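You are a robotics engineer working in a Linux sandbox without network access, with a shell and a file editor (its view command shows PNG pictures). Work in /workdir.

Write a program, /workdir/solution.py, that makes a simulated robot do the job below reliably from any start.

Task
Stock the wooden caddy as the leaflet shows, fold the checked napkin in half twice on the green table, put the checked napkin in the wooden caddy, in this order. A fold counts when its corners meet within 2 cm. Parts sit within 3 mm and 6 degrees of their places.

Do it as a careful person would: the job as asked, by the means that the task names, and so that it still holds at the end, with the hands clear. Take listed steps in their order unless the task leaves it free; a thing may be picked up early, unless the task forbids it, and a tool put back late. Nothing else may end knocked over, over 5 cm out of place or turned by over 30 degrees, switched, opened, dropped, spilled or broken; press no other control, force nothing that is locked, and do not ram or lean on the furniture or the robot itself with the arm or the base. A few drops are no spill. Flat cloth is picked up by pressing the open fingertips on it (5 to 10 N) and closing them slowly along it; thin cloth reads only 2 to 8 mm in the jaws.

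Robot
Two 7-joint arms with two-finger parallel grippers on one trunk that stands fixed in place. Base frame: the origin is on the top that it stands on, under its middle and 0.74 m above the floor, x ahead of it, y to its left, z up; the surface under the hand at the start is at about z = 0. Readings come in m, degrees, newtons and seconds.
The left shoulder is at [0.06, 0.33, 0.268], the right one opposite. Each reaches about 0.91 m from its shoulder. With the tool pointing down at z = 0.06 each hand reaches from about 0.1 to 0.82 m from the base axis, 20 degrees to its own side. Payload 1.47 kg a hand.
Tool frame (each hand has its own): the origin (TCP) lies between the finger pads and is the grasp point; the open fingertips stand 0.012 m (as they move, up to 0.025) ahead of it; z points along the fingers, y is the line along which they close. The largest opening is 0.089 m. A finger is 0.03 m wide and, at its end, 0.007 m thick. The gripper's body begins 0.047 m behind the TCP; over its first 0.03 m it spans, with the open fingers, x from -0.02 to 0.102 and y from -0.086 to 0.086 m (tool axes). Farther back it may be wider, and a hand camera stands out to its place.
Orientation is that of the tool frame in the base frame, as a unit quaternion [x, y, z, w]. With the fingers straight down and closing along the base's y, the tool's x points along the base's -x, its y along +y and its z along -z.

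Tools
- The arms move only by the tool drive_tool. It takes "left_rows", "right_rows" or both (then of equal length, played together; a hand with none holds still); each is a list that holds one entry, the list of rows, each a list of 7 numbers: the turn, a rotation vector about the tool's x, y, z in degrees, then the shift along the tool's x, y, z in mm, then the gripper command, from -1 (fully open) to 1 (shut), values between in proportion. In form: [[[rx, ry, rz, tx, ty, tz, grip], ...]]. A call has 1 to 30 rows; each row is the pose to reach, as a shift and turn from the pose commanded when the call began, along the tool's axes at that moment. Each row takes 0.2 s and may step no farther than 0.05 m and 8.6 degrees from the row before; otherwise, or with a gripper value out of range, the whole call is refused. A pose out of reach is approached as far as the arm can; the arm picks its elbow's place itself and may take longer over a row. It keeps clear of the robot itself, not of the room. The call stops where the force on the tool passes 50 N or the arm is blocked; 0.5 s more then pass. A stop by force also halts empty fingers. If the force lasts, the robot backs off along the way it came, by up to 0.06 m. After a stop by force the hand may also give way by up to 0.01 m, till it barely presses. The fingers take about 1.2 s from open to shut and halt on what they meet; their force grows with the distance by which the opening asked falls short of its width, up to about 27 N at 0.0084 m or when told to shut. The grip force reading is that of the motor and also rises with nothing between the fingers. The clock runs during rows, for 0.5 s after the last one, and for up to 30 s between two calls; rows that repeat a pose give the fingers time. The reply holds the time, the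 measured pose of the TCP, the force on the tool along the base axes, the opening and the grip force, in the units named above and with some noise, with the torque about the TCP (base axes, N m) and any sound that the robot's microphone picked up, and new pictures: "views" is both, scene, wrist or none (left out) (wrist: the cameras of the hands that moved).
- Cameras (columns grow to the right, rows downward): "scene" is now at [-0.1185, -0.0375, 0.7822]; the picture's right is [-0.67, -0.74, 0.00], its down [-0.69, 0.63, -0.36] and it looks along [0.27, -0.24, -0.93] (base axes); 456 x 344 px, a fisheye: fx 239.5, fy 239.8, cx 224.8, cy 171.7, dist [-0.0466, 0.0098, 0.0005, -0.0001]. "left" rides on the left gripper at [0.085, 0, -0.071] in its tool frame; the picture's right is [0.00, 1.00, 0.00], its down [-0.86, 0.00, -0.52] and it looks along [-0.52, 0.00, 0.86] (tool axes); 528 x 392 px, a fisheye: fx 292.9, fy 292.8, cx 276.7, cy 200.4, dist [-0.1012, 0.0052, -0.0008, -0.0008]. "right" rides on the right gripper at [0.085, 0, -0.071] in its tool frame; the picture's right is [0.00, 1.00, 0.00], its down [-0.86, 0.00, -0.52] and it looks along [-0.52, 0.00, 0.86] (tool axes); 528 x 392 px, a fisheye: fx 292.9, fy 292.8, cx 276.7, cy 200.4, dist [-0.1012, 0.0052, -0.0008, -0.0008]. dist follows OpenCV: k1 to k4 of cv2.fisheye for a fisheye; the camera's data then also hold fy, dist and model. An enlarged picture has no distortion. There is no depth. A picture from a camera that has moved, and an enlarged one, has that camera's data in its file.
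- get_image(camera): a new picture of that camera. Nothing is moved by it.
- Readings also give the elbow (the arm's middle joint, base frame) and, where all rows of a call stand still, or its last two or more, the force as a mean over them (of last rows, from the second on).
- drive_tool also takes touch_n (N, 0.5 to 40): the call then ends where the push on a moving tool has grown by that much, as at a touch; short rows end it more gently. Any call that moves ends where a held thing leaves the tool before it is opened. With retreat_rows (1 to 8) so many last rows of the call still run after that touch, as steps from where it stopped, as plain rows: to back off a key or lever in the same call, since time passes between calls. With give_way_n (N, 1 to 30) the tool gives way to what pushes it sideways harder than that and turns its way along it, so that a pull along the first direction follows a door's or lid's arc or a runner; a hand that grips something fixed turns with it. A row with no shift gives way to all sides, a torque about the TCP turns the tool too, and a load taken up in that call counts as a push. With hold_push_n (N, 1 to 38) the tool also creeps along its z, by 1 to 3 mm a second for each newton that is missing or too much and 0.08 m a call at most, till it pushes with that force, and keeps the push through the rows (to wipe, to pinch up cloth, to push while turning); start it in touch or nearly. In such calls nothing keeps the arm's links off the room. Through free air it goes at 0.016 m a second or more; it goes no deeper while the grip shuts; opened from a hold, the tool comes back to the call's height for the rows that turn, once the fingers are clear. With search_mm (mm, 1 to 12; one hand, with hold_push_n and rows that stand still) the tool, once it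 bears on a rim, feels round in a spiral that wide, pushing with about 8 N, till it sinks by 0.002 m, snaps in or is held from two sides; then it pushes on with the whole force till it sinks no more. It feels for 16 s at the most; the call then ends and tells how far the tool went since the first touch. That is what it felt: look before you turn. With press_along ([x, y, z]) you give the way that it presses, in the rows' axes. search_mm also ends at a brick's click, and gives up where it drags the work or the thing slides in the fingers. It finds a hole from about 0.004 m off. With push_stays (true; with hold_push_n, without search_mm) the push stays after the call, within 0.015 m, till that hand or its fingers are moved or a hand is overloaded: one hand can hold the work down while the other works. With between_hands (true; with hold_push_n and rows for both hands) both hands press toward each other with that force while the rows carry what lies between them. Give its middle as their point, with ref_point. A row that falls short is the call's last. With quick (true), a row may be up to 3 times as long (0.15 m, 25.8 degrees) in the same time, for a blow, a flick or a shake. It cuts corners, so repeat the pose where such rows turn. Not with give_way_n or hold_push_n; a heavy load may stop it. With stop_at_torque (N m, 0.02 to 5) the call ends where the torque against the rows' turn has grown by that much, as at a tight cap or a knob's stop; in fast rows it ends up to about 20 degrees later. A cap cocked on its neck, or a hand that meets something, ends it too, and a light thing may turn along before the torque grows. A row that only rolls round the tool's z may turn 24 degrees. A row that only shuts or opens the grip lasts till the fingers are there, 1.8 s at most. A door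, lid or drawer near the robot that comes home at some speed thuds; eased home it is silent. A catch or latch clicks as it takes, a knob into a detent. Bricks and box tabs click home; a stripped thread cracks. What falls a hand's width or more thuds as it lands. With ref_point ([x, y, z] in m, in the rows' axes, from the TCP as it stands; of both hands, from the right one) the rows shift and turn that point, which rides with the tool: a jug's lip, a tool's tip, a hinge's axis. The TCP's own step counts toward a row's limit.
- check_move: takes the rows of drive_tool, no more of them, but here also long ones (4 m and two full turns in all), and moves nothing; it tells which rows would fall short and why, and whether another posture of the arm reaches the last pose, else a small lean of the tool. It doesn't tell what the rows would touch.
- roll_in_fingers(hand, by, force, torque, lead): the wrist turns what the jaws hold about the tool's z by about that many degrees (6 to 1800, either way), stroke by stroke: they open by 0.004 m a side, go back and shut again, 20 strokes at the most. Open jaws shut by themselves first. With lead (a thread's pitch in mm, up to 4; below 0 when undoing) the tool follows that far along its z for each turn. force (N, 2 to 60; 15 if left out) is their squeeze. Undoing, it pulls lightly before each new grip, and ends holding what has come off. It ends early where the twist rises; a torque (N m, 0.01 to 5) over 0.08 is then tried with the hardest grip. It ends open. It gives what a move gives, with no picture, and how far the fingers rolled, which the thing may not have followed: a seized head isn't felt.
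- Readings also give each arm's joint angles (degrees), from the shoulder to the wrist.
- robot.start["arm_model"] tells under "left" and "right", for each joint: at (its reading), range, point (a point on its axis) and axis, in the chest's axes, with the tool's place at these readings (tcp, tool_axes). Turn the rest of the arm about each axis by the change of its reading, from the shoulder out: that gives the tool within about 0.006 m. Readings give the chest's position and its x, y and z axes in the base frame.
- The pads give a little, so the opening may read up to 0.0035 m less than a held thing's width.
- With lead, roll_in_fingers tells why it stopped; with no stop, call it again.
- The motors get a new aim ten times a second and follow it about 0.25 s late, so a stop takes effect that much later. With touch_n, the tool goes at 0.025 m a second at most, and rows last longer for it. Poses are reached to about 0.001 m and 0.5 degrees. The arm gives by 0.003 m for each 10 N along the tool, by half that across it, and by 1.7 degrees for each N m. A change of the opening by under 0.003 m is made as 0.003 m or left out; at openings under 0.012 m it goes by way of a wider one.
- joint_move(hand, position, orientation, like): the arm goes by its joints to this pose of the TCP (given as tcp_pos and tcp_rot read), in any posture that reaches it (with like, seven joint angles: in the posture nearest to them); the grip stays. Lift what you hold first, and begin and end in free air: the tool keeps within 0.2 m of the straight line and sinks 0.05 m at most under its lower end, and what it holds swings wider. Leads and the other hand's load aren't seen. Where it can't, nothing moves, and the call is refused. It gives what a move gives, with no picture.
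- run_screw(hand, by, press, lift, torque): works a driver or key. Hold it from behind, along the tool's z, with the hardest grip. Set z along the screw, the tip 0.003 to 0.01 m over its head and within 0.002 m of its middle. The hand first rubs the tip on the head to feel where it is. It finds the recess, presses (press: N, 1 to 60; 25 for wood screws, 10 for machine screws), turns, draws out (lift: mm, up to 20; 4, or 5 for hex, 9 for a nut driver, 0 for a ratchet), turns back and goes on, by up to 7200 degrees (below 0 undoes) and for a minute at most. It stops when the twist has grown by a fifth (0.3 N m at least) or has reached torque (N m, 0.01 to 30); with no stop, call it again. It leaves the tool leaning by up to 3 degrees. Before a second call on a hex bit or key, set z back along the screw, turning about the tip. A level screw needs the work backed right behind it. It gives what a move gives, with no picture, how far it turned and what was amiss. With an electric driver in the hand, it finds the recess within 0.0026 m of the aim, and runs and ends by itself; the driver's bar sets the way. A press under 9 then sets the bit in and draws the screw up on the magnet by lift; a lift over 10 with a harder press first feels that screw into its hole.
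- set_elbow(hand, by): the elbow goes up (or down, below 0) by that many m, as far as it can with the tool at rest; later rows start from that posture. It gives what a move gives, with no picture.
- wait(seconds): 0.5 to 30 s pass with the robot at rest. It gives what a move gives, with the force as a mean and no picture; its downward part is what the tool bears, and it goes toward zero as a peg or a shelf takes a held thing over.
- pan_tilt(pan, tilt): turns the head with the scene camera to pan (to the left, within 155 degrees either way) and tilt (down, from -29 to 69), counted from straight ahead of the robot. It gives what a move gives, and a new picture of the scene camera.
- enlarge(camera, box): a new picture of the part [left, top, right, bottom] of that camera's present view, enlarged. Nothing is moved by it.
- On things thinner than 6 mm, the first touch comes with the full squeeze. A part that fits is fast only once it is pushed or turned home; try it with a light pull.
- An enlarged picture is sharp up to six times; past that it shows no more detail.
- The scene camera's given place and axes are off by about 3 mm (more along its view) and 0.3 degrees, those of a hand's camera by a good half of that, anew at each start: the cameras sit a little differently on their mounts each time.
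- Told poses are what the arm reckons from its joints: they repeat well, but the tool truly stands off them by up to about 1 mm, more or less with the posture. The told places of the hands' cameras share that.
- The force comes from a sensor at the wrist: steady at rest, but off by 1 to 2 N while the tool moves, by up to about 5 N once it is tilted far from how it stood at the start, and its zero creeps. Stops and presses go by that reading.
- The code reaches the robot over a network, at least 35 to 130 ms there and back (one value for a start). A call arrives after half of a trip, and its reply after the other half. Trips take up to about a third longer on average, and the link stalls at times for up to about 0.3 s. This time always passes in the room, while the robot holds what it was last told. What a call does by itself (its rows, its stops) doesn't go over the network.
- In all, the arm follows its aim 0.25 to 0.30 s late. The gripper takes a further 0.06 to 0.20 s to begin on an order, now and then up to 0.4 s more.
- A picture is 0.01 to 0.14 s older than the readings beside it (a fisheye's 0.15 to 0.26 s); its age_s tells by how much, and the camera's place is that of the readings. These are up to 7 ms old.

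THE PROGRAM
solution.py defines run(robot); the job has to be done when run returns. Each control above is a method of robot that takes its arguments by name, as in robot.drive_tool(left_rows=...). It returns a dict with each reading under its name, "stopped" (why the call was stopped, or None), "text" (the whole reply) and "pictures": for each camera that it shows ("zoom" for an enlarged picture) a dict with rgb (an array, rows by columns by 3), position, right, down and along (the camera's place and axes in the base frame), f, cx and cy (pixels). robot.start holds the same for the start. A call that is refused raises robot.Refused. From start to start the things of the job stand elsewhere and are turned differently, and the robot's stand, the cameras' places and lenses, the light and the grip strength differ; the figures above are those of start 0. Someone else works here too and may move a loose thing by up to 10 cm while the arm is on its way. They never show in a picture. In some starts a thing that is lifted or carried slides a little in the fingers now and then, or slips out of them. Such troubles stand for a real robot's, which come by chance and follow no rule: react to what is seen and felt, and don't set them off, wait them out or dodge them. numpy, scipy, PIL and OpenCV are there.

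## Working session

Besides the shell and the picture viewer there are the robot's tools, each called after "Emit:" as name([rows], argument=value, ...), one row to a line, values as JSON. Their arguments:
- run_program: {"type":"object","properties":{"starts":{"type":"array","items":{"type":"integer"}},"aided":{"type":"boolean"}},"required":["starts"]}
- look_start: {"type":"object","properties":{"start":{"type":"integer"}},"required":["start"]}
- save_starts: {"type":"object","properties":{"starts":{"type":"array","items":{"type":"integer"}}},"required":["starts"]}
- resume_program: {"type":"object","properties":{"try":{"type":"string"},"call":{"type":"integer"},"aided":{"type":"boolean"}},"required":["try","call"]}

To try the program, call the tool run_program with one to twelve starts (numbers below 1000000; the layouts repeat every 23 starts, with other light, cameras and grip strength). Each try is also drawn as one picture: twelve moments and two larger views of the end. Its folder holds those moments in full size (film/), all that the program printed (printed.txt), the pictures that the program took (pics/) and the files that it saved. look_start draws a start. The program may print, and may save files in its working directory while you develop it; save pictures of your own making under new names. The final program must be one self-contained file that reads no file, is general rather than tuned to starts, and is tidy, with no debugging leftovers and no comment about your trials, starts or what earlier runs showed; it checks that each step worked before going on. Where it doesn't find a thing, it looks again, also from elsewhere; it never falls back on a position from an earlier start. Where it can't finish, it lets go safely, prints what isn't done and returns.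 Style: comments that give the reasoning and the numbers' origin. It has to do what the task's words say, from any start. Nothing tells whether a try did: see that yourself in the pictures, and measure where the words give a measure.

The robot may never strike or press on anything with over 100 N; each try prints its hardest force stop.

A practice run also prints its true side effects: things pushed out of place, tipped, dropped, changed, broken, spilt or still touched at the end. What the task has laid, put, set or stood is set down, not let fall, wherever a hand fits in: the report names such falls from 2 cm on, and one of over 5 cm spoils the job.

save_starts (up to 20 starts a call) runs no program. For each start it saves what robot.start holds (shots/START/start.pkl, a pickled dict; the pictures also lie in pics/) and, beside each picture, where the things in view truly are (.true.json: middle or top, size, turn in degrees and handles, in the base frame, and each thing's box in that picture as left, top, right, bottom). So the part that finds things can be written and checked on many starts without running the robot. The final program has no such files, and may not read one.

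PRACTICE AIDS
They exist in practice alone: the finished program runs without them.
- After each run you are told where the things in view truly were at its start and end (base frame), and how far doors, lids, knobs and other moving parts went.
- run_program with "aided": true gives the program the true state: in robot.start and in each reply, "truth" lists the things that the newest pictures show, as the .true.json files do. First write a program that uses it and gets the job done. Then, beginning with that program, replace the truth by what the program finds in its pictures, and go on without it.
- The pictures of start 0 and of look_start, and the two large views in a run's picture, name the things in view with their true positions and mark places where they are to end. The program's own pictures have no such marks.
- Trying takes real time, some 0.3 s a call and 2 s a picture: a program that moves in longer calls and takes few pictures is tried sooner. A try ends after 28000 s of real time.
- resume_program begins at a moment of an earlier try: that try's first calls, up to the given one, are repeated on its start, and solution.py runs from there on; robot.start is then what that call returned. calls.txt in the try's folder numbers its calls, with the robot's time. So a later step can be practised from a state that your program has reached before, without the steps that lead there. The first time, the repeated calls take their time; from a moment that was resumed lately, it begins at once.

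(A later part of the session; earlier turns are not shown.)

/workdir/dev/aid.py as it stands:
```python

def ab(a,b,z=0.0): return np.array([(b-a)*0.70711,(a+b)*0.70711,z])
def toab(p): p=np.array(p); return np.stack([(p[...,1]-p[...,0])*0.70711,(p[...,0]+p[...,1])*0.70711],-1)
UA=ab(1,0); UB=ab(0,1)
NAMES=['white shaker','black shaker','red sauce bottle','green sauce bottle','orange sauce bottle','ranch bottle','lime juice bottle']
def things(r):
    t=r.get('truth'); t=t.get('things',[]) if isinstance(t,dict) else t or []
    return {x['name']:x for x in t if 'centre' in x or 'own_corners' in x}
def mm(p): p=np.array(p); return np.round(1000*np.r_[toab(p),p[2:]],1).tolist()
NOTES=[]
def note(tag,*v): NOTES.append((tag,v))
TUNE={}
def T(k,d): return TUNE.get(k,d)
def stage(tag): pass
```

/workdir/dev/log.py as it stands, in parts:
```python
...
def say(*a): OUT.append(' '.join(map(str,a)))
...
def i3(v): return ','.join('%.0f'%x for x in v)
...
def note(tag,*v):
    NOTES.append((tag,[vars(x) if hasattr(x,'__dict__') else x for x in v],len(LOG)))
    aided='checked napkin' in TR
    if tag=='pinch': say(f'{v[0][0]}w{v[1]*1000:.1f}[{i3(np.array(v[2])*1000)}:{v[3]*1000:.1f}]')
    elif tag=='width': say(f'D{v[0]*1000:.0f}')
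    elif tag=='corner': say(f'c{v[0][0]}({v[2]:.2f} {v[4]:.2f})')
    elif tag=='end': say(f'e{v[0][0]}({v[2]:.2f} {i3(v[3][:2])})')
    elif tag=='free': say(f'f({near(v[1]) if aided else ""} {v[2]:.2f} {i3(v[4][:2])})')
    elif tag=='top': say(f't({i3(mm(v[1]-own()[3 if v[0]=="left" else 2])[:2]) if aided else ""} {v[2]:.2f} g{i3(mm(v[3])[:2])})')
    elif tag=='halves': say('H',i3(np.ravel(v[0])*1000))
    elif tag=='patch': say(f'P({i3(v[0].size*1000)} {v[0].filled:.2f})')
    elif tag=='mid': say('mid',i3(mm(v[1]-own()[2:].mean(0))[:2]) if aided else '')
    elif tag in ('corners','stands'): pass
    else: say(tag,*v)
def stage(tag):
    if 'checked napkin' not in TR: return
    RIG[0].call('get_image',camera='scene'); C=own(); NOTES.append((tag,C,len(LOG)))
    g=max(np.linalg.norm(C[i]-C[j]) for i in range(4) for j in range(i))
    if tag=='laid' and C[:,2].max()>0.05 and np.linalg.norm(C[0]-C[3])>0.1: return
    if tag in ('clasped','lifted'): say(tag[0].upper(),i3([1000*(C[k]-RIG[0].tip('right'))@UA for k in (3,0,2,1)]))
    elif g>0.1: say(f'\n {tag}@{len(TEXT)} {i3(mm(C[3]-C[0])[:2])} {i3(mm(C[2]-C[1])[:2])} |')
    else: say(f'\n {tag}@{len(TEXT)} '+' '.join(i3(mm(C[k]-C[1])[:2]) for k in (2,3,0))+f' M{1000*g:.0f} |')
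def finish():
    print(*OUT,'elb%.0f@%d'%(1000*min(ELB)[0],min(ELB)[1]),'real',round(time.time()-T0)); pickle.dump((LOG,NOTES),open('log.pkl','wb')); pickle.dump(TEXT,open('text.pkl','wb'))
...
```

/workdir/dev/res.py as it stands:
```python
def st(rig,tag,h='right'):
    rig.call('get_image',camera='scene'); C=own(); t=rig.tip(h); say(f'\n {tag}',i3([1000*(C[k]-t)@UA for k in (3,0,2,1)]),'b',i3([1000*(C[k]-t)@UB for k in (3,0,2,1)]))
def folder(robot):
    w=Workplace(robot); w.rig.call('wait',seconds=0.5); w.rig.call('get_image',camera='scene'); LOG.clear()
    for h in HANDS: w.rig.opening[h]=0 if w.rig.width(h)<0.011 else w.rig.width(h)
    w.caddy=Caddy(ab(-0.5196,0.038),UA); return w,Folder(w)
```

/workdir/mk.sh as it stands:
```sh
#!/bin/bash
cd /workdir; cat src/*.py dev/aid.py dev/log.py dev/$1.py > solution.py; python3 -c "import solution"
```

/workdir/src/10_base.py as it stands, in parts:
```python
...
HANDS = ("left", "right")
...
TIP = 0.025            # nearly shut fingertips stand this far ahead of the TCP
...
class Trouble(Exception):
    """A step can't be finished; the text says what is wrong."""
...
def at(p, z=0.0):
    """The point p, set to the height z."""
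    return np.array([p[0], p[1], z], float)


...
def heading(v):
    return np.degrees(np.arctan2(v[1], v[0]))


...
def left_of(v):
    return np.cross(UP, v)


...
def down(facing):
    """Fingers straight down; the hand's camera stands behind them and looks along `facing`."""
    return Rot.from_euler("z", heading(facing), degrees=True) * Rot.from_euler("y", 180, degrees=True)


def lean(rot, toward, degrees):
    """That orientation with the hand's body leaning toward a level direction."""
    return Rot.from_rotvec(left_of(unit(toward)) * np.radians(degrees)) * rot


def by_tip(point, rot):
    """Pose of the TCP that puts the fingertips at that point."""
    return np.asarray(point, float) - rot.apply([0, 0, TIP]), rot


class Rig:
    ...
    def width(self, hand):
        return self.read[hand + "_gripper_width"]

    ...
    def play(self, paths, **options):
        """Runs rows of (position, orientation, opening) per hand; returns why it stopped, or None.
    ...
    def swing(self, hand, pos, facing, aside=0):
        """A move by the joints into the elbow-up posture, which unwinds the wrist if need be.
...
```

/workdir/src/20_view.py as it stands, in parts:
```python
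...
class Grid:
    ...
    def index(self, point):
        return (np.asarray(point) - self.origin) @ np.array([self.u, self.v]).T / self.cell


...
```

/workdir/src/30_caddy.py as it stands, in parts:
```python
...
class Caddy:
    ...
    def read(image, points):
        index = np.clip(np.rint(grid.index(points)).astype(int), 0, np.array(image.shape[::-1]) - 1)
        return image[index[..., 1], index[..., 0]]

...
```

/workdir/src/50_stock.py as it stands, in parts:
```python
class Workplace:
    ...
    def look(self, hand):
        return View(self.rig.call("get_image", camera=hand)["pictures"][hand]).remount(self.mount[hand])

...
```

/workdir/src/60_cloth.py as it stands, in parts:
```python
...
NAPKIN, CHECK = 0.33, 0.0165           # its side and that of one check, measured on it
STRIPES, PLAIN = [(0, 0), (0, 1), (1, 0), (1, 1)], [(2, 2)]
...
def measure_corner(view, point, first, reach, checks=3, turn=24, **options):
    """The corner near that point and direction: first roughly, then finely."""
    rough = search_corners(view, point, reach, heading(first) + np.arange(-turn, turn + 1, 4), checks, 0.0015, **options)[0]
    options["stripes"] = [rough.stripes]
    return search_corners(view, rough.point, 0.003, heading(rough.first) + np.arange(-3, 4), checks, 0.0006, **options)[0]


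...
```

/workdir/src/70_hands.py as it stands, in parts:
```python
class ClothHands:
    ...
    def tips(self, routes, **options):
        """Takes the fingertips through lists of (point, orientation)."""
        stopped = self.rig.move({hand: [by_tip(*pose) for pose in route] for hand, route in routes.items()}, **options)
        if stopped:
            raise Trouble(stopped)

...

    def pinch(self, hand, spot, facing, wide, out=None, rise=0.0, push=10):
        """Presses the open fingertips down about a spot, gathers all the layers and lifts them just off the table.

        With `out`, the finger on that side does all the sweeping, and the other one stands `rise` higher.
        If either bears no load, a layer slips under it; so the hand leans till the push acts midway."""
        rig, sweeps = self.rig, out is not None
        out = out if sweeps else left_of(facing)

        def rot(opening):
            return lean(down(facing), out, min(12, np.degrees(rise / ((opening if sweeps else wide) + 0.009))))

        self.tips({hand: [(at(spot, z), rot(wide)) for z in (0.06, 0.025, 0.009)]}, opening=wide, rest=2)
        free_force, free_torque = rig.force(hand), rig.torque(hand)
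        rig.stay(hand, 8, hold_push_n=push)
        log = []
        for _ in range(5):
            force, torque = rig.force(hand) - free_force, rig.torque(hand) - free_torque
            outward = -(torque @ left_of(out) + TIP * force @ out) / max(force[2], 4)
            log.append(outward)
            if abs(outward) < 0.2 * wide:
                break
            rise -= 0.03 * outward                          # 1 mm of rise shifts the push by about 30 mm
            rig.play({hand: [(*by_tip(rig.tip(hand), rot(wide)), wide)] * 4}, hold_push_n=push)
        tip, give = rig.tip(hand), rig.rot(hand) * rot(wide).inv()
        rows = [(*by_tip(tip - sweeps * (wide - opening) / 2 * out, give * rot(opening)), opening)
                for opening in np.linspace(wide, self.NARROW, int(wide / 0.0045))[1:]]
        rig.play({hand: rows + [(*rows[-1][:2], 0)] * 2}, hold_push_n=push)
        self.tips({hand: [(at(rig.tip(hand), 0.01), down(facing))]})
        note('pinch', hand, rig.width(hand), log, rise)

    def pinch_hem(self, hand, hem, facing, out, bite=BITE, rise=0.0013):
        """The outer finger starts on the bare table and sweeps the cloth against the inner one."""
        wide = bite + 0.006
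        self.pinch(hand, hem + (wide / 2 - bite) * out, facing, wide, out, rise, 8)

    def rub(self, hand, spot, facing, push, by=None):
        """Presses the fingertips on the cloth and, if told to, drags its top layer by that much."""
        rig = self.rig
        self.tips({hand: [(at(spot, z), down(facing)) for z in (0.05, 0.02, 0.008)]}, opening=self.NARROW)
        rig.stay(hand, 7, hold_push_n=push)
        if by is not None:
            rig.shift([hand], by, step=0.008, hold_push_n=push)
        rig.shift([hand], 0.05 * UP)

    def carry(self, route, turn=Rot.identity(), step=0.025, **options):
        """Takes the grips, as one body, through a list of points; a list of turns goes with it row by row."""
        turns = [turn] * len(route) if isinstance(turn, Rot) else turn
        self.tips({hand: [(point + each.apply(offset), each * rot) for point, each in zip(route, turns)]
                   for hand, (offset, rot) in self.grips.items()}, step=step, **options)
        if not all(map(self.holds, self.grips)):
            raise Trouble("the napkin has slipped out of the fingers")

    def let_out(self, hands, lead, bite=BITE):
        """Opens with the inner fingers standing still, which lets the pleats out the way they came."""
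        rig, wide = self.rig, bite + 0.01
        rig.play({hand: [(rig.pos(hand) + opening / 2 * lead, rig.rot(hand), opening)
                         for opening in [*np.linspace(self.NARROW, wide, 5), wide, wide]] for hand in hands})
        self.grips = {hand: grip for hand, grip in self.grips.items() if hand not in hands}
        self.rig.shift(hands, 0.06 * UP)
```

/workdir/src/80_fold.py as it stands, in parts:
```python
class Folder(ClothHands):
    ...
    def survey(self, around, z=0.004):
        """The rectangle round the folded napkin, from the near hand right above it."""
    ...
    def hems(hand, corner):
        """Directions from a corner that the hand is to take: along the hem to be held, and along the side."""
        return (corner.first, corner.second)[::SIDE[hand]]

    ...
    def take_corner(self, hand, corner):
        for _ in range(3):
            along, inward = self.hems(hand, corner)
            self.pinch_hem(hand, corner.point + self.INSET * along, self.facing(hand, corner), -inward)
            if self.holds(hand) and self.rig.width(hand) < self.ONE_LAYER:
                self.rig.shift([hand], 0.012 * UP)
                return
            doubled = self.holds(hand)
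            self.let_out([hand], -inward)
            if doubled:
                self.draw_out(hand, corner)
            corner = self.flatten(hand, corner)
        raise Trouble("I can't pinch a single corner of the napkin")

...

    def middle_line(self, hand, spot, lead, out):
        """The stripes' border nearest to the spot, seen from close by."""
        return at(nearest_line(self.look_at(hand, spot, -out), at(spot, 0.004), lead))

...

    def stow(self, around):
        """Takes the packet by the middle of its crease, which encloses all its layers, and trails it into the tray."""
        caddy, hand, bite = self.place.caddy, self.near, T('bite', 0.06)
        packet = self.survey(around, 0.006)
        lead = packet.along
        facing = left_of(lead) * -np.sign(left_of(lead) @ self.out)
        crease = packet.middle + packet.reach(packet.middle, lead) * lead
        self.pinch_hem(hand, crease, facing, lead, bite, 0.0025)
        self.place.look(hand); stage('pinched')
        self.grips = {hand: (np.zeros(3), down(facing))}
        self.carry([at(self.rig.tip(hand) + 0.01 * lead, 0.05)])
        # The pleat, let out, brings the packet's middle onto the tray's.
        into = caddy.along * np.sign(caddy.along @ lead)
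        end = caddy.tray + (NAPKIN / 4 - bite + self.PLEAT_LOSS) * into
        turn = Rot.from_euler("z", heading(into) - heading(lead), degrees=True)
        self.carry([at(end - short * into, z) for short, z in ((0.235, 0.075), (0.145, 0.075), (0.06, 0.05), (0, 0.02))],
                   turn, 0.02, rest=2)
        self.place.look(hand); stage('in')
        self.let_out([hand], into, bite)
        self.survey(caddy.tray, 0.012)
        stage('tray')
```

```bash
cd /workdir && cat src/50_stock.py src/30_caddy.py
```

```text
class Workplace:
    """What the steps share: the arms, the cameras and where the caddy was last seen."""

    # Out of the head camera's way and over free table, clear of the leaflet's height (0.265 m) on the right.
    PARK = {"left": np.array([0.36, 0.30, 0.24]), "right": np.array([0.42, -0.36, 0.34])}
    HEAD_POSES = [(0, 69), (-50, 60), (50, 60), (-100, 60), (100, 60)]      # the first covers both arms' reach

    def __init__(self, robot):
        self.rig = Rig(robot)
        self.mount = {hand: np.zeros(6) for hand in HANDS}
        self.caddy = None

    def look(self, hand):
        return View(self.rig.call("get_image", camera=hand)["pictures"][hand]).remount(self.mount[hand])

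    def look_with_head(self, pan, tilt):
        self.rig.call("pan_tilt", pan=pan, tilt=tilt)
        self.rig.call("wait", seconds=0.5)                  # pictures lag, and the head has to be at rest
        return View(self.rig.call("get_image", camera="scene")["pictures"]["scene"])

    def unfold_arms(self):
        """From any posture into the elbow-up one. A joint move may sag by 5 cm, so it starts high."""
        self.rig.move({hand: [(at(self.rig.pos(hand), 0.38), self.rig.rot(hand))] for hand in HANDS})
        for hand in HANDS:
            self.rig.swing(hand, at(self.PARK[hand], 0.38), way(180))

    def park(self):
        """Straight up till the fingertips clear the bottles, then one arm after the other, away from each other."""
        rig = self.rig
        rig.move({hand: [(at(rig.pos(hand), max(0.16, rig.pos(hand)[2])), rig.rot(hand))] for hand in HANDS})
        for hand in HANDS:
            rig.go(hand, self.PARK[hand], down(way(150)))

    def find_caddy(self, first=0):
        """Finds the caddy by its empty holes, to about a centimetre."""
        roughly = self.caddy and self.caddy.along
        reach = Grid([0.35, 0, BLOCK_TOP], (0.55, 0.8), 0.002)
        views = chain(map(self.look, HANDS[::-1] if self.caddy else ()),
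                      (self.look_with_head(*pose) for pose in self.HEAD_POSES), map(self.look, HANDS))
        for view in views:
            caddy = search_caddy(view, reach, first, roughly)
            if caddy:
                self.caddy = caddy
                return
        raise Trouble("I can't find the caddy's holes")


class Stocker:
    """Puts the seven things in their holes with the hand on the caddy's side."""

    GRIP = 0.056           # TCP above the foot: the gripper's body then clears the 0.101 m tall neighbours
    HOVER = 0.16           # open fingertips pass over the bottles
    CARRY = 0.205          # a held bottle passes over them even after sliding by 4 cm
    SURVEY = 0.28

    def __init__(self, place):
        self.place, self.rig = place, place.rig
        self.hand = "right" if place.caddy.middle[1] < 0 else "left"
        self.standing = {}                                  # kind: foot, of those not yet stocked

    @property
    def facing(self):
        """The camera then stands over the empty holes, and the fingers close across the row."""
        return -self.place.caddy.along

    def view_from(self, pos, facing=None, **options):
        self.rig.go(self.hand, pos, down(self.facing if facing is None else facing), rest=2, **options)
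        return self.place.look(self.hand)

    def calibrate(self):
        """The holes leave 1 mm of play, less than the hand camera's error; so that is measured first."""
        place = self.place
        for _ in range(3):
            spot, sightings = at(place.caddy.middle, 0.22), []
            for facing in (-self.facing, self.facing):
                self.rig.swing(self.hand, at(spot, 0.28), facing)
                view = self.view_from(spot, facing)
                sightings.append((view, measure_holes(view, place.caddy)))
            if all(len(centres) >= 3 for _, centres in sightings):
                place.mount[self.hand] = fit_mount(sightings, place.caddy)
                place.caddy = place.caddy.fitted({**sightings[0][1], **sightings[1][1]})
                return
            self.rig.go(self.hand, place.PARK[self.hand])
            place.find_caddy()
        raise Trouble("I can't see the caddy's holes from close by")

    def survey(self, kind, attempt):
        """Looks from above for all that is still to stock, around the caddy until `kind` shows."""
        caddy = self.place.caddy
        todo = LEAFLET[LEAFLET.index(kind):]
        spots = [caddy.tray + far * caddy.along + side * caddy.front
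                 for far in (-0.2, -0.1, 0.05, 0.2) for side in (-0.04, 0.08)]
        for spot in np.roll(spots, -attempt, 0):
            if 0.25 < apart(spot, SHOULDER[self.hand]) < 0.7:
                self.rig.go(self.hand, at(self.rig.pos(self.hand), self.SURVEY))
                found = search_bottles(self.view_from(at(spot, self.SURVEY)), todo, spot, 0.24)
                self.standing = {each: foot for each, (foot, rating) in found.items() if rating > 0.25}
                if kind in self.standing:
                    return

    def grip_facing(self, kind):
        """A turn of the hand at which the open fingers, 5 cm to each side with their links, have room."""
        foot = self.standing[kind]
        others = np.array([at(p - foot) for each, p in self.standing.items() if each is not kind] + [[1, 1, 0]])

        def room(facing):
            return np.hypot(others @ facing, np.maximum(np.abs(others @ left_of(facing)) - 0.045, 0)).min()

        facings = [way(heading(self.facing) + turn) for turn in (0, 20, -20, 40, -40, 60, -60, 80, -80, 100, -100)]
        return max((f for f in facings if abs(self.rig.wrist_angle(self.hand, foot, f)) < 165),
                   key=lambda facing: min(room(facing), 0.03))

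    def locate(self, kind):
        """Ends with the open hand over the thing, just seen there; returns its foot."""
        for attempt in range(8):
            if kind not in self.standing:
                self.survey(kind, attempt)
                if kind not in self.standing:
                    break
            guess, facing = self.standing[kind], self.grip_facing(kind)
            over = at(guess, self.HOVER)
            views = [self.view_from(over + ahead * facing, facing, opening=0.055) for ahead in (0.06, 0)]
            foot, rating = search_bottles(views[1], [kind], guess, 0.04)[kind]
            if rating < 0.28:
                del self.standing[kind]
                continue
            self.standing[kind] = foot = snap_bottle(views, kind, foot)
            if apart(foot, guess) < 0.012:                  # else it has been moved, maybe between the views
                return foot
        raise Trouble(f"I can't find the {kind.name} standing anywhere")

    def holds(self):
        """Body or, after a slide, shoulder."""
        return 0.014 < self.rig.width(self.hand) < 0.034

    def pick(self, kind):
        rig, hand = self.rig, self.hand
        foot = self.locate(kind)
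        rig.go(hand, at(foot, self.HOVER - 0.02))
        rig.go(hand, foot + self.GRIP * UP, touch_n=6)
        if rig.pos(hand)[2] < foot[2] + self.GRIP + 0.004:  # nothing was in the fingers' way
            rig.stay(hand, opening=0)
            if self.holds() and not rig.go(hand, at(foot, self.CARRY)) and self.holds():
                return True
        self.withdraw()
        return False

    def withdraw(self):
        self.rig.stay(self.hand, opening=0.048)
        self.rig.go(self.hand, at(self.rig.pos(self.hand), max(self.HOVER, self.rig.pos(self.hand)[2])))

    def insert(self, kind, number):
        """Sets the held thing down on the floor of its hole; False if it left the hand on the way."""
        place, rig, hand = self.place, self.rig, self.hand
        for _ in range(6):
            rig.go(hand, at(rig.pos(hand), self.CARRY))
            view = self.view_from(at(place.caddy.hole(number), self.CARRY))
            if not self.holds():
                return False
            centres = measure_holes(view, place.caddy, number)
            if number not in centres:
                rig.go(hand, at(place.caddy.middle, self.SURVEY), rest=2)
                place.find_caddy(number)
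                continue
            place.caddy = place.caddy.fitted(centres)
            foot = held_foot(view, kind, rig.pos(hand), rig.rot(hand))
            rot = down(self.facing)
            seat = at(place.caddy.hole(number), HOLE_FLOOR) - rot.apply(foot)
            # The second, short move takes out what the first leaves over.
            rig.go(hand, at(seat, 0.14), rot)
            rig.go(hand, at(seat, 0.135), rot)
            rig.go(hand, seat - 0.007 * UP, rot, touch_n=5)
            halfway = seat[2] + (BLOCK_TOP - HOLE_FLOOR) / 2
            if self.holds() and rig.pos(hand)[2] > halfway:             # it stands on the rim
                rig.stay(hand, 3, hold_push_n=5, search_mm=4)
            if self.holds() and rig.pos(hand)[2] < halfway:
                return True
        raise Trouble(f"the {kind.name} won't go into its hole")

    def stands_in_hole(self, kind, number):
        """From above, its top hides the hole's wooden floor, and the caddy is still where it was."""
        caddy = self.place.caddy
        hole = caddy.hole(number)
        view = self.view_from(at(hole, self.CARRY) + 0.05 * self.facing)
        top = view.sample(at(hole, HOLE_FLOOR + kind.profile[-1, 0]) + level_shifts(0.004, 5))
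        block = view.sample(hole + lattice(span(caddy.front, 0.018, 2), span(caddy.along, 0.015, 2)))
        note('stands', woodness(top).mean(), woodness(block).mean(), len(measure_holes(view, caddy, number + 1)))
        return woodness(top).mean() < 0.3 < woodness(block).mean() and (
            number == HOLES - 1 or number + 1 in measure_holes(view, caddy, number + 1))

    def stock(self, kind, number):
        for _ in range(6):
            if self.pick(kind):
                seated = self.insert(kind, number)
                self.withdraw()
                del self.standing[kind]
                if seated and self.stands_in_hole(kind, number):
                    return
        raise Trouble(f"I can't get the {kind.name} into its hole")


# ---------------------------------------------------------------------------
# The caddy: a row of seven holes in a block, and a tray beside it (measured on the thing)
# ---------------------------------------------------------------------------
HOLES, PITCH, HOLE_RADIUS = 7, 0.040, 0.016
BLOCK_TOP, HOLE_FLOOR = 0.030, 0.008
TRAY_FROM_ROW = 0.161                       # middle of the tray's floor from the row of holes
TRAY_SIZE, TRAY_FLOOR = (0.270, 0.232), 0.006
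WOOD = np.array([0.36, -0.29])              # its colour, as a tone


class Caddy:
    """Pose of the caddy: `middle` of the row of holes, and `along` the row from the first hole to the last.

    Seen from the tray, the first hole is on the left; so the tray lies to the right of `along`."""

    def __init__(self, middle, along):
        self.middle, self.along = at(middle, BLOCK_TOP), unit(at(along))
        self.front = -left_of(self.along)
        self.tray = at(self.middle + TRAY_FROM_ROW * self.front, TRAY_FLOOR)

    def hole(self, number):
        return self.middle + (number - (HOLES - 1) / 2) * PITCH * self.along

    def fitted(self, centres):
        """The pose that fits the measured holes {number: centre}; fewer than three leave its turn as it is."""
        numbers, points = np.array(list(centres)), np.array(list(centres.values()))
        along = self.along if len(centres) < 3 else unit((numbers - numbers.mean()) @ points)
        return Caddy(points.mean(0) - (numbers.mean() - (HOLES - 1) / 2) * PITCH * along, along)


def woodness(tones):
    return np.exp(-np.sum((tones[..., :2] - WOOD) ** 2, -1) / 0.22 ** 2)


def search_caddy(view, grid, first=0, roughly=None):
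    """Looks over the grid for the row of holes that are still empty, from number `first` on.

    A hole is a dark disc ringed by wood. `roughly` is the row's direction to within 60 degrees."""
    tones = view.sample(grid.points)
    wood = np.nan_to_num(woodness(tones)).astype(np.float32)
    light = np.nan_to_num(tones[..., 2], nan=-1)
    count = int(0.022 / grid.cell)
    radius = grid.cell * np.hypot(*np.mgrid[-count:count + 1, -count:count + 1])

    def mean(image, inner, outer):
        kernel = ((radius >= inner) & (radius < outer)).astype(np.float32)
        return cv2.filter2D(image, -1, kernel / kernel.sum())

    dark = np.clip((mean(light, 0.017, 0.022) - mean(light, 0, 0.014)) * mean(wood, 0.017, 0.022), 0, 0.5)
    dark = dark + 1e-3 * cv2.GaussianBlur(dark, (0, 0), 3)          # no ties on the clipped tops
    peaks = np.argwhere((dark == cv2.dilate(dark, np.ones((9, 9)))) & (dark > 0.12))[:, ::-1]

    def read(image, points):
        index = np.clip(np.rint(grid.index(points)).astype(int), 0, np.array(image.shape[::-1]) - 1)
        return image[index[..., 1], index[..., 0]]

    def woody(caddy):
        return read(wood, caddy.tray + lattice(span(caddy.along, 0.12, 9), span(caddy.front, 0.1, 7))).mean()

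    best, found = 0.1, None
    turns = range(0, 360) if roughly is None else heading(roughly) + np.array(sorted(range(-60, 61), key=abs))
    for peak in grid.point(peaks):
        for along in map(way, turns):
            caddy = Caddy(peak + ((HOLES - 1) / 2 - first) * PITCH * along, along)
            darkness = read(dark, caddy.hole(np.arange(first, HOLES)[:, None]))
            # The weakest hole counts most: a row taken one hole off has one on bare wood.
            score = min(darkness.min() * 2, darkness.mean())
            # The row looks the same from either end; the tray's side is the one with more wood.
            if score > best and woody(caddy) > max(0.3, woody(Caddy(caddy.middle, -along))):
                best, found = score, caddy
    return found


def measure_holes(view, caddy, first=0):
    """Centres {number: point} of the empty holes that show clearly within half a pitch of where they should be."""
    radial = np.array([way(angle) for angle in np.arange(0, 360, 7.5)])

    def snap(centres, reach):
        outlines = []
        for centre in centres:
            rim = centre + HOLE_RADIUS * radial
            normals = across(view, rim, -left_of(radial))
            outlines.append((edge_profiles(view, rim, normals, 1.5 * reach, lambda step: np.tanh(step[..., 2] / 0.6)),
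                             normals))
        return best_shift(outlines, level_shifts(reach, 39))

    # Only steep views count: a slanting one turns an error in height into a level one.
    steep = [n for n in range(first, HOLES) if unit(view.eye - caddy.hole(n))[2] > 0.75]
    common = snap([caddy.hole(n) for n in steep], 0.019)[0] if steep else 0
    centres = {}
    for number in steep:
        centre = caddy.hole(number) + common
        shift, strength = snap([centre], 0.003)
        if strength > 0.35 and not np.isnan(view.sample(centre + shift + 1.2 * HOLE_RADIUS * radial)).any():
            centres[number] = centre + shift
    return centres


def fit_mount(sightings, caddy):
    """The hand camera's error on its mount, from the holes seen with the hand facing opposite ways.

    sightings: (view, centres). The error turns with the hand and the caddy doesn't, which parts them."""
    def misfit(guess):
        mount, trial = guess[:6], Caddy(caddy.middle + [*guess[6:8], 0], way(heading(caddy.along) + guess[8]))
        pixels = [view.pixels([trial.hole(n) for n in centres], mount) - view.pixels(list(centres.values()))
                  for view, centres in sightings]
        # Weights: 0.3 px for a hole; the data sheet's 2 mm and 0.2 degrees for the mount.
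        return np.r_[np.concatenate(pixels).ravel() / 0.3, mount[:3] / 0.002, mount[3:] / np.radians(0.2)]

    return least_squares(misfit, np.zeros(9), x_scale=[0.001] * 8 + [0.1]).x[:6]
```

```bash
cd /workdir && cat tmp/w.py tmp/p.py tmp/x.py tmp/l.py; ls runs | tail -20; ls runs/057_start51; cat runs/057_start51/printed.txt
```

```text
# montage of the hand pictures of the newest (or given) run: w.py run cols scale [first last]
exec(open('tmp/l.py').read())
import os
r=sys.argv[1] if sys.argv[1]!='-' else sorted(os.listdir('runs'))[-1]
LOG,N=pickle.load(open(f'runs/{r}/log.pkl','rb')); a,b=(int(sys.argv[4]),int(sys.argv[5])) if len(sys.argv)>4 else (0,999)
idx=[i for i in range(len(LOG)) if LOG[i][0]!='scene'][a:b]
show([np.clip(LOG[i][1]['rgb']*1.3,0,255).astype(np.uint8) for i in idx],int(sys.argv[2]),float(sys.argv[3]),[f'{i} {LOG[i][0]} '+' '.join(t for t,v,k in N if k==i+1) for i in idx])
# p.py run cols scale numbers... : montage from the run's pics folder (hand cameras), by call number range
exec(open('tmp/l.py').read())
import os
fs=[]
for r in sys.argv[1].split(','):
    r=sorted(glob.glob(f'runs/{r}*'))
    for d in r:
        for f in sorted(glob.glob(d+'/pics/*.png')):
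            b=os.path.basename(f); n=int(b.split('_')[0])
            if 'scene' not in b and any(int(x.split('-')[0])<=n<=int(x.split('-')[-1]) for x in sys.argv[4:]): fs.append(f)
show([np.clip(cv2.imread(f)[...,::-1]*1.25,0,255).astype(np.uint8) for f in fs],int(sys.argv[2]),float(sys.argv[3]),[f.split('/')[1][-2:]+' '+os.path.basename(f)[:-4] for f in fs])
import pickle,sys,os
r=sys.argv[1] if sys.argv[1]!='-' else sorted(os.listdir('runs'))[-1]
T=pickle.load(open(f'runs/{r}/text.pkl','rb')); a,b=(int(sys.argv[2]),int(sys.argv[3])) if len(sys.argv)>2 else (0,0)
for i,(tool,kw,n,text,H) in enumerate(T):
    L=[l for l in text.split('\n') if not l.startswith(('left_','right_','chest','head','clock','left joints allow','right joints allow','picture','truth','done','scene','zoom','left:','right:'))]
    if a<=i+1<=b or (a==b==0 and any(k in text for k in('short','blocked','limit','thud','reach'))):
        kw.pop('views',0); print(i+1,tool,str(kw)[:50],n,' '.join(f"{h[0]}{[round(x) for x in p]}w{w*1000:.1f}" for h,(p,j,w) in H.items()),' / '.join(L)[:330] if tool=='drive_tool' else '')
import pickle,glob,sys,cv2,numpy as np
sys.path.insert(0,'/workdir/tmp')
from mont import mont
np.set_printoptions(precision=2,suppress=True,linewidth=170)
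def src(*names):
    return ''.join(open(f).read() for f in sorted(glob.glob('/workdir/src/*.py')))+open('/workdir/dev/aid.py').read()
exec(src())
def logs(pat='runs/02[45]_*'):
    return {f.split('/')[1]:pickle.load(open(f,'rb')) for f in sorted(glob.glob(pat+'/log.pkl'))}
def show(ims,cols=4,scale=1.0,labels=None,out='tmp/a.png'): mont([np.ascontiguousarray(i[...,::-1]) if i.ndim==3 else cv2.cvtColor(i,cv2.COLOR_GRAY2BGR) for i in ims],out,cols,scale,labels)
import json
def load(f):
    c=json.load(open(f[:-4]+'.json')); c['rgb']=cv2.imread(f)[...,::-1].copy(); return c
def get(l,tag,i=0): return [x for x in l if x[0]==tag][i]
042_start44
043_start44
044_start44
045_start44
046_start44
047_start44
048_start44
049_start44
050_start44
051_start44
052_start44
053_start49
053_start50
054_start49
055_start49
056_start49
057_start51
057_start52
057_start53
057_start54
calls.txt
film
film.png
log.pkl
pics
printed.txt
solution.py
text.pkl
cr(0.33 0.80) cr(0.20 0.45) cr(0.20 0.53) cl(0.16 0.53) short@46 cl(0.19 0.24) short@50 short@51 lw0.0[4:1.3] cl(0.15 0.18) lw2.2[2:1.3] rw2.5[2:1.3] D321 f(0:3,4 0.29 8,-1) f(1:-1,-0 0.30 3,-2) 
 fold1@86 3,26 -1,10 | t(0,-2 0.45 g0,1) t(-3,-8 0.39 g-2,3) 
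 pressed1@97 0,11 2,5 | P(344,168 0.94) mid -4,-7 rw3.6[7:0.0] H 129,119,144,141 C 122,123,-120,-120 lw4.3[-12:0.0] H 130,122,110,108 C 125,127,-128,-127 L 113,115,-118,-118 
 fold2@127 -23,3 1,9 3,-1 M26 | P(174,170 0.92) rw4.7[9:2.5] 
 pinched@136 -23,1 -1,9 2,-2 M25 | 
 in@140 -21,0 -1,9 0,-1 M23 | P(164,166 0.90) 
 tray@145 -21,0 -1,8 0,-1 M22 | elb-338@39 real 629
```

```bash
cd /workdir && cp src/70_hands.py dev/mid_70_hands.txt && cp src/80_fold.py dev/mid_80_fold.txt && python3 - <<'E'
import re
s=open('src/70_hands.py').read()
a=s.index('    def pinch(self'); b=s.index('    def rub(')
s=s[:a]+'''    def pinch(self, hems, bite=BITE, layers=1, push=8):
        """Gathers all the layers at {hand: (point of a hem, facing, way out there)} and lifts them off the table.

        The outer finger starts on the bare table and sweeps the cloth against the inner one, which
        stands higher by the cloth's thickness. If either bears no load, a layer slips under it;
        so the hand leans till the push acts midway between them."""
        rig, wide = self.rig, bite + 0.006
        rise = dict.fromkeys(hems, 0.0009 + 0.0004 * layers)

        def rot(hand, opening):
            _, facing, out = hems[hand]
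            return lean(down(facing), out, min(12, np.degrees(rise[hand] / (opening + 0.009))))

        self.tips({hand: [(at(point + (wide / 2 - bite) * out, z), rot(hand, wide)) for z in (0.06, 0.025, 0.009)]
                   for hand, (point, _, out) in hems.items()}, opening=wide, rest=2)
        free = {hand: (rig.force(hand), rig.torque(hand)) for hand in hems}
        log = {hand: [] for hand in hems}
        for count in (8, 4, 4, 4, 4, 4):
            rig.play({hand: [(*by_tip(rig.tip(hand), rot(hand, wide)), wide)] * count for hand in hems}, hold_push_n=push)
            even = True
            for hand, (_, _, out) in hems.items():
                force, torque = rig.force(hand) - free[hand][0], rig.torque(hand) - free[hand][1]
                outward = -(torque @ left_of(out) + TIP * force @ out) / max(force[2], 4)
                log[hand] += [outward, force[2] / 1000]
                if abs(outward) > 0.2 * wide:
                    rise[hand] -= 0.03 * outward            # 1 mm of rise shifts the push by about 30 mm
                    even = False
            if even:
                break
        paths = {}
        for hand, (_, _, out) in hems.items():
            tip, give = rig.tip(hand), rig.rot(hand) * rot(hand, wide).inv()
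            rows = [(*by_tip(tip - (wide - opening) / 2 * out, give * rot(hand, opening)), opening)
                    for opening in np.linspace(wide, self.NARROW, int(wide / 0.0045))[1:]]
            paths[hand] = rows + [(*rows[-1][:2], 0)] * 2
        rig.play(paths, hold_push_n=push)
        self.tips({hand: [(at(rig.tip(hand), 0.01), down(facing))] for hand, (_, facing, _) in hems.items()})
        for hand in hems: note('pinch', hand, rig.width(hand), log[hand], rise[hand])

'''+s[b:]
open('src/70_hands.py','w').write(s)
s=open('src/80_fold.py').read()
s=s.replace("self.pinch_hem(hand, corner.point + self.INSET * along, self.facing(hand, corner), -inward)","self.pinch({hand: (corner.point + self.INSET * along, self.facing(hand, corner), -inward)})")
s=s.replace("self.pinch_hem(hand, crease, facing, lead, bite, 0.0025)","self.pinch({hand: (crease, facing, lead)}, bite, 4)")
a=s.index('    def middle_line('); b=s.index('    def stow(')
s=s[:a]+'''    def end_corners(self, guesses, inward, back, reach, views):
        """The outline's corners at an end of the strip, which points `back`."""
        corners = {}
        for hand, guess in guesses.items():
            first = inward[hand] if left_of(inward[hand]) @ back < 0 else -back
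            corners[hand] = measure_corner(views[hand], at(guess, 0.003), first, reach, 2, 12, stripes=PLAIN)
            note('end', hand, corners[hand].point, corners[hand].misfit, mm(corners[hand].point - guess))
        return {hand: at(corner.point) for hand, corner in corners.items()}

    def fold_again(self, around):
        """Like the first fold, from the strip's far end. The hands have room there only back to back."""
        rig, near, far = self.rig, self.near, self.far
        self.tips({far: [(at(rig.tip(far), 0.14), rig.rot(far)),
                         (at(around + 0.26 * self.out - 0.06 * self.lead, 0.17), down(-self.lead))],
                   near: [(at(rig.tip(near), 0.14), rig.rot(near)), (at(around, 0.17), down(-self.out))]})
        rig.swing(far, at(around + 0.24 * self.out - 0.1 * self.lead, 0.2), -self.out)
        strip = self.survey(around)
        if np.any(np.abs(strip.size - [NAPKIN, NAPKIN / 2]) > [0.02, 0.025]) or strip.filled < 0.85:
            raise Trouble("the first fold isn't even")
        back = -strip.along
        out = left_of(back) * np.sign(left_of(back) @ self.out)
        inward = {near: out, far: -out}
        ends = {hand: strip.middle + strip.size[0] / 2 * back - strip.size[1] / 2 * inward[hand] for hand in HANDS}
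        rig.swing(near, at(ends[near] - 0.08 * back + 0.02 * out, 0.2), out, 30)
        self.tips({hand: [(at(ends[hand] - 0.02 * back + self.INSET * inward[hand], 0.07), down(inward[hand]))]
                   for hand in HANDS}, rest=2, opening=0.08)
        ends = self.end_corners(ends, inward, back, 0.02, {hand: self.place.look(hand) for hand in HANDS})
        self.pinch({hand: (ends[hand] + (self.INSET + 0.004 * (hand == far)) * inward[hand], inward[hand], back) for hand in HANDS}, layers=2)
        for hand in HANDS: self.place.look(hand)
        stage('pinched2')
        middle = at(rig.tip(near) + rig.tip(far)) / 2
        self.grips = {hand: (at(rig.tip(hand) - middle), down(inward[hand])) for hand in HANDS}
        drop = self.DROP
        self.carry([at(middle - ahead * back, z) for ahead, z in ((0.015, 0.05), (0.04, 0.2), (0, drop + 0.025))], rest=3)
        self.place.look(near); stage('hung')
        self.carry([at(middle - ahead * back, z) for ahead, z in
                    ((0.02, drop), (0.14, drop - 0.04), (0.25, 0.17), (0.345, 0.10), (0.26, 0.125))], rest=2)
        due = {hand: ends[hand] - 0.125 * back for hand in HANDS}
        free = self.end_corners(due, inward, back, 0.035, {hand: self.place.look(hand) for hand in HANDS})
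        stage('laid2')
        for route in (((0.07, 0.09), (0.025, 0.045), (0.003, 0.022)), ((0, 0.013),)):
            turn = Rot.from_euler("z", heading(free[far] - free[near]) - heading(ends[far] - ends[near]), degrees=True)
            ahead = turn.apply(back)
            goal = free[near] + turn.apply(self.INSET * out - self.grips[near][0])
            self.carry([at(goal - (self.LET_OUT + short) * ahead, z) for short, z in route], turn, 0.02, rest=2)
            if len(route) > 1:
                self.end_corners(free, inward, back, 0.015, {hand: self.place.look(hand) for hand in HANDS})
                stage('over2')
        self.let_out(HANDS, ahead)
        for hand in HANDS: self.place.look(hand)
        stage('fold2')
        for hand in HANDS:
            self.rub(hand, free[hand] + 0.02 * (inward[hand] - ahead), inward[hand], 10)
        self.place.look(near)
        stage('pressed2')
        around = (free[near] + free[far]) / 2 - NAPKIN / 4 * ahead
        self.tips({far: [(at(rig.tip(far) + 0.15 * out, 0.17), down(-out))], near: [(at(rig.tip(near), 0.2), down(out))]})
        rig.swing(near, at(around, 0.2), -self.out)
        return around

'''+s[b:]
open('src/80_fold.py','w').write(s)
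s=open('dev/log.py').read()
s=s.replace("elif tag=='end': say(f'e{v[0][0]}({v[2]:.2f} {i3(v[3][:2])})')","elif tag=='end': say(f'e{v[0][0]}({near(v[1]) if aided and v[0]==\"right\" else \"\"} {v[2]:.2f} {i3(v[3][:2])})')")
s=s.replace("    if tag in ('clasped','lifted')","    if tag in ('pinched2','hung','laid2','over2'): say(f'\\n {tag}',i3(mm(C[3]-C[0])),i3(mm(C[2]-C[1])),'J%.0f'%RIG[0].read['right_joint angles'][6],'|')\n    elif tag in ('clasped','lifted')")
open('dev/log.py','w').write(s)
E
cat dev/res.py > dev/e14.py; cat >> dev/e14.py <<'E'
def run(robot):
    try:
        w,f=folder(robot); f.stow(f.fold_again(ab(-0.181,0.27)))
    except Trouble as e: say('TROUBLE',e)
    except Exception: say(traceback.format_exc()[-600:])
    finish()
E
./mk.sh e14
```

```text
(no output)
```

Emit:
resume_program(try="053_start49", call=92, aided=true)

```text
start 49: the program ran to its end; ended at 227 s after 70 calls; force stops 0; side effects: none; picture: runs/058_start49/film.png
truly, at the start (base frame, m): white shaker middle [0.717, -0.297, 0.048], turned 135.0 degrees; black shaker middle [0.674, -0.419, 0.048], turned 135.0 degrees; red sauce bottle middle [0.552, -0.462, 0.055], turned 135.0 degrees; green sauce bottle middle [0.729, -0.364, 0.055], turned 135.0 degrees; orange sauce bottle middle [0.607, -0.407, 0.055], turned 135.0 degrees; ranch bottle middle [0.662, -0.352, 0.055], turned 135.0 degrees; lime juice bottle middle [0.619, -0.474, 0.055], turned 135.0 degrees; checked napkin middle [0.194, 0.027, 0.014], its own corners [[0.247, 0.031, 0.001], [0.231, -0.055, 0.004], [0.12, -0.092, 0.001], [0.168, 0.155, 0.001]], 35% lying open; green table top [0.214, -0.26, 0.0], turned 135.0 degrees; wooden caddy top [0.508, -0.227, 0.006],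 turned 135.0 degrees; table caddy leaflet middle [0.335, -0.607, 0.133], turned 139.0 degrees; wooden caddy middle [0.486, -0.249, 0.015], turned 135.0 degrees; bottle board middle [0.654, -0.399, 0.004], turned 135.0 degrees
truly, at the end (base frame, m): white shaker middle [0.717, -0.297, 0.048], turned 135.0 degrees; black shaker middle [0.674, -0.419, 0.048], turned 135.0 degrees; red sauce bottle middle [0.552, -0.462, 0.055], turned 135.0 degrees; green sauce bottle middle [0.729, -0.364, 0.055], turned 135.0 degrees; orange sauce bottle middle [0.607, -0.407, 0.055], turned 135.0 degrees; ranch bottle middle [0.662, -0.352, 0.055], turned 135.0 degrees; lime juice bottle middle [0.619, -0.474, 0.055], turned 135.0 degrees; checked napkin middle [0.501, -0.224, 0.01], its own corners [[0.391, -0.225, 0.01], [0.389, -0.226, 0.008], [0.388, -0.224, 0.007], [0.393, -0.221, 0.01]], 24% lying open; green table top [0.214, -0.26, 0.0], turned 135.0 degrees; wooden caddy top [0.508, -0.227, 0.006], turned 135.0 degrees; wooden caddy middle [0.486, -0.249, 0.015], turned 135.0 degrees; bottle board middle [0.654, -0.399, 0.004], turned 135.0 degrees; table caddy leaflet middle [0.335, -0.607, 0.133], turned 139.0 degrees
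P(341,170 0.95) el( 0.11 -5,-2) er(0:0,-5 0.10 -6,-6) TOUCH@18 TOUCH@19 TOUCH@20 TOUCH@21 TOUCH@22 lw3.5[8,7,16,8,15,8,8,9:0.8] rw3.2[-17,7,-5,7,9,6,9,8:2.2] 
 pinched2 0,6,2 1,2,1 J-158 | 
 hung 1,6,3 -6,12,1 J-147 | el( 0.24 4,-12) er(1:0,-3 0.15 0,2) 
 laid2 1,6,2 -4,0,-1 J-160 | el( 0.43 -5,7) er(1:-1,-3 0.38 -1,-0) 
 over2 1,6,2 -4,0,-1 J-143 | 
 fold2@43 -4,0 3,8 1,3 M11 | 
 pressed2@51 -4,0 6,7 5,4 M12 | P(173,178 0.92) rw4.9[11,9:2.5] 
 pinched@61 -4,0 6,8 5,4 M13 | 
 in@65 2,1 1,6 -1,2 M7 | P(167,173 0.92) 
 tray@70 2,1 1,6 -1,2 M7 | elb-296@5 real 341
```

```bash
cd /workdir && python3 tmp/w.py - 4 0.75 && ./mk.sh e4
```

```text
(no output)
```

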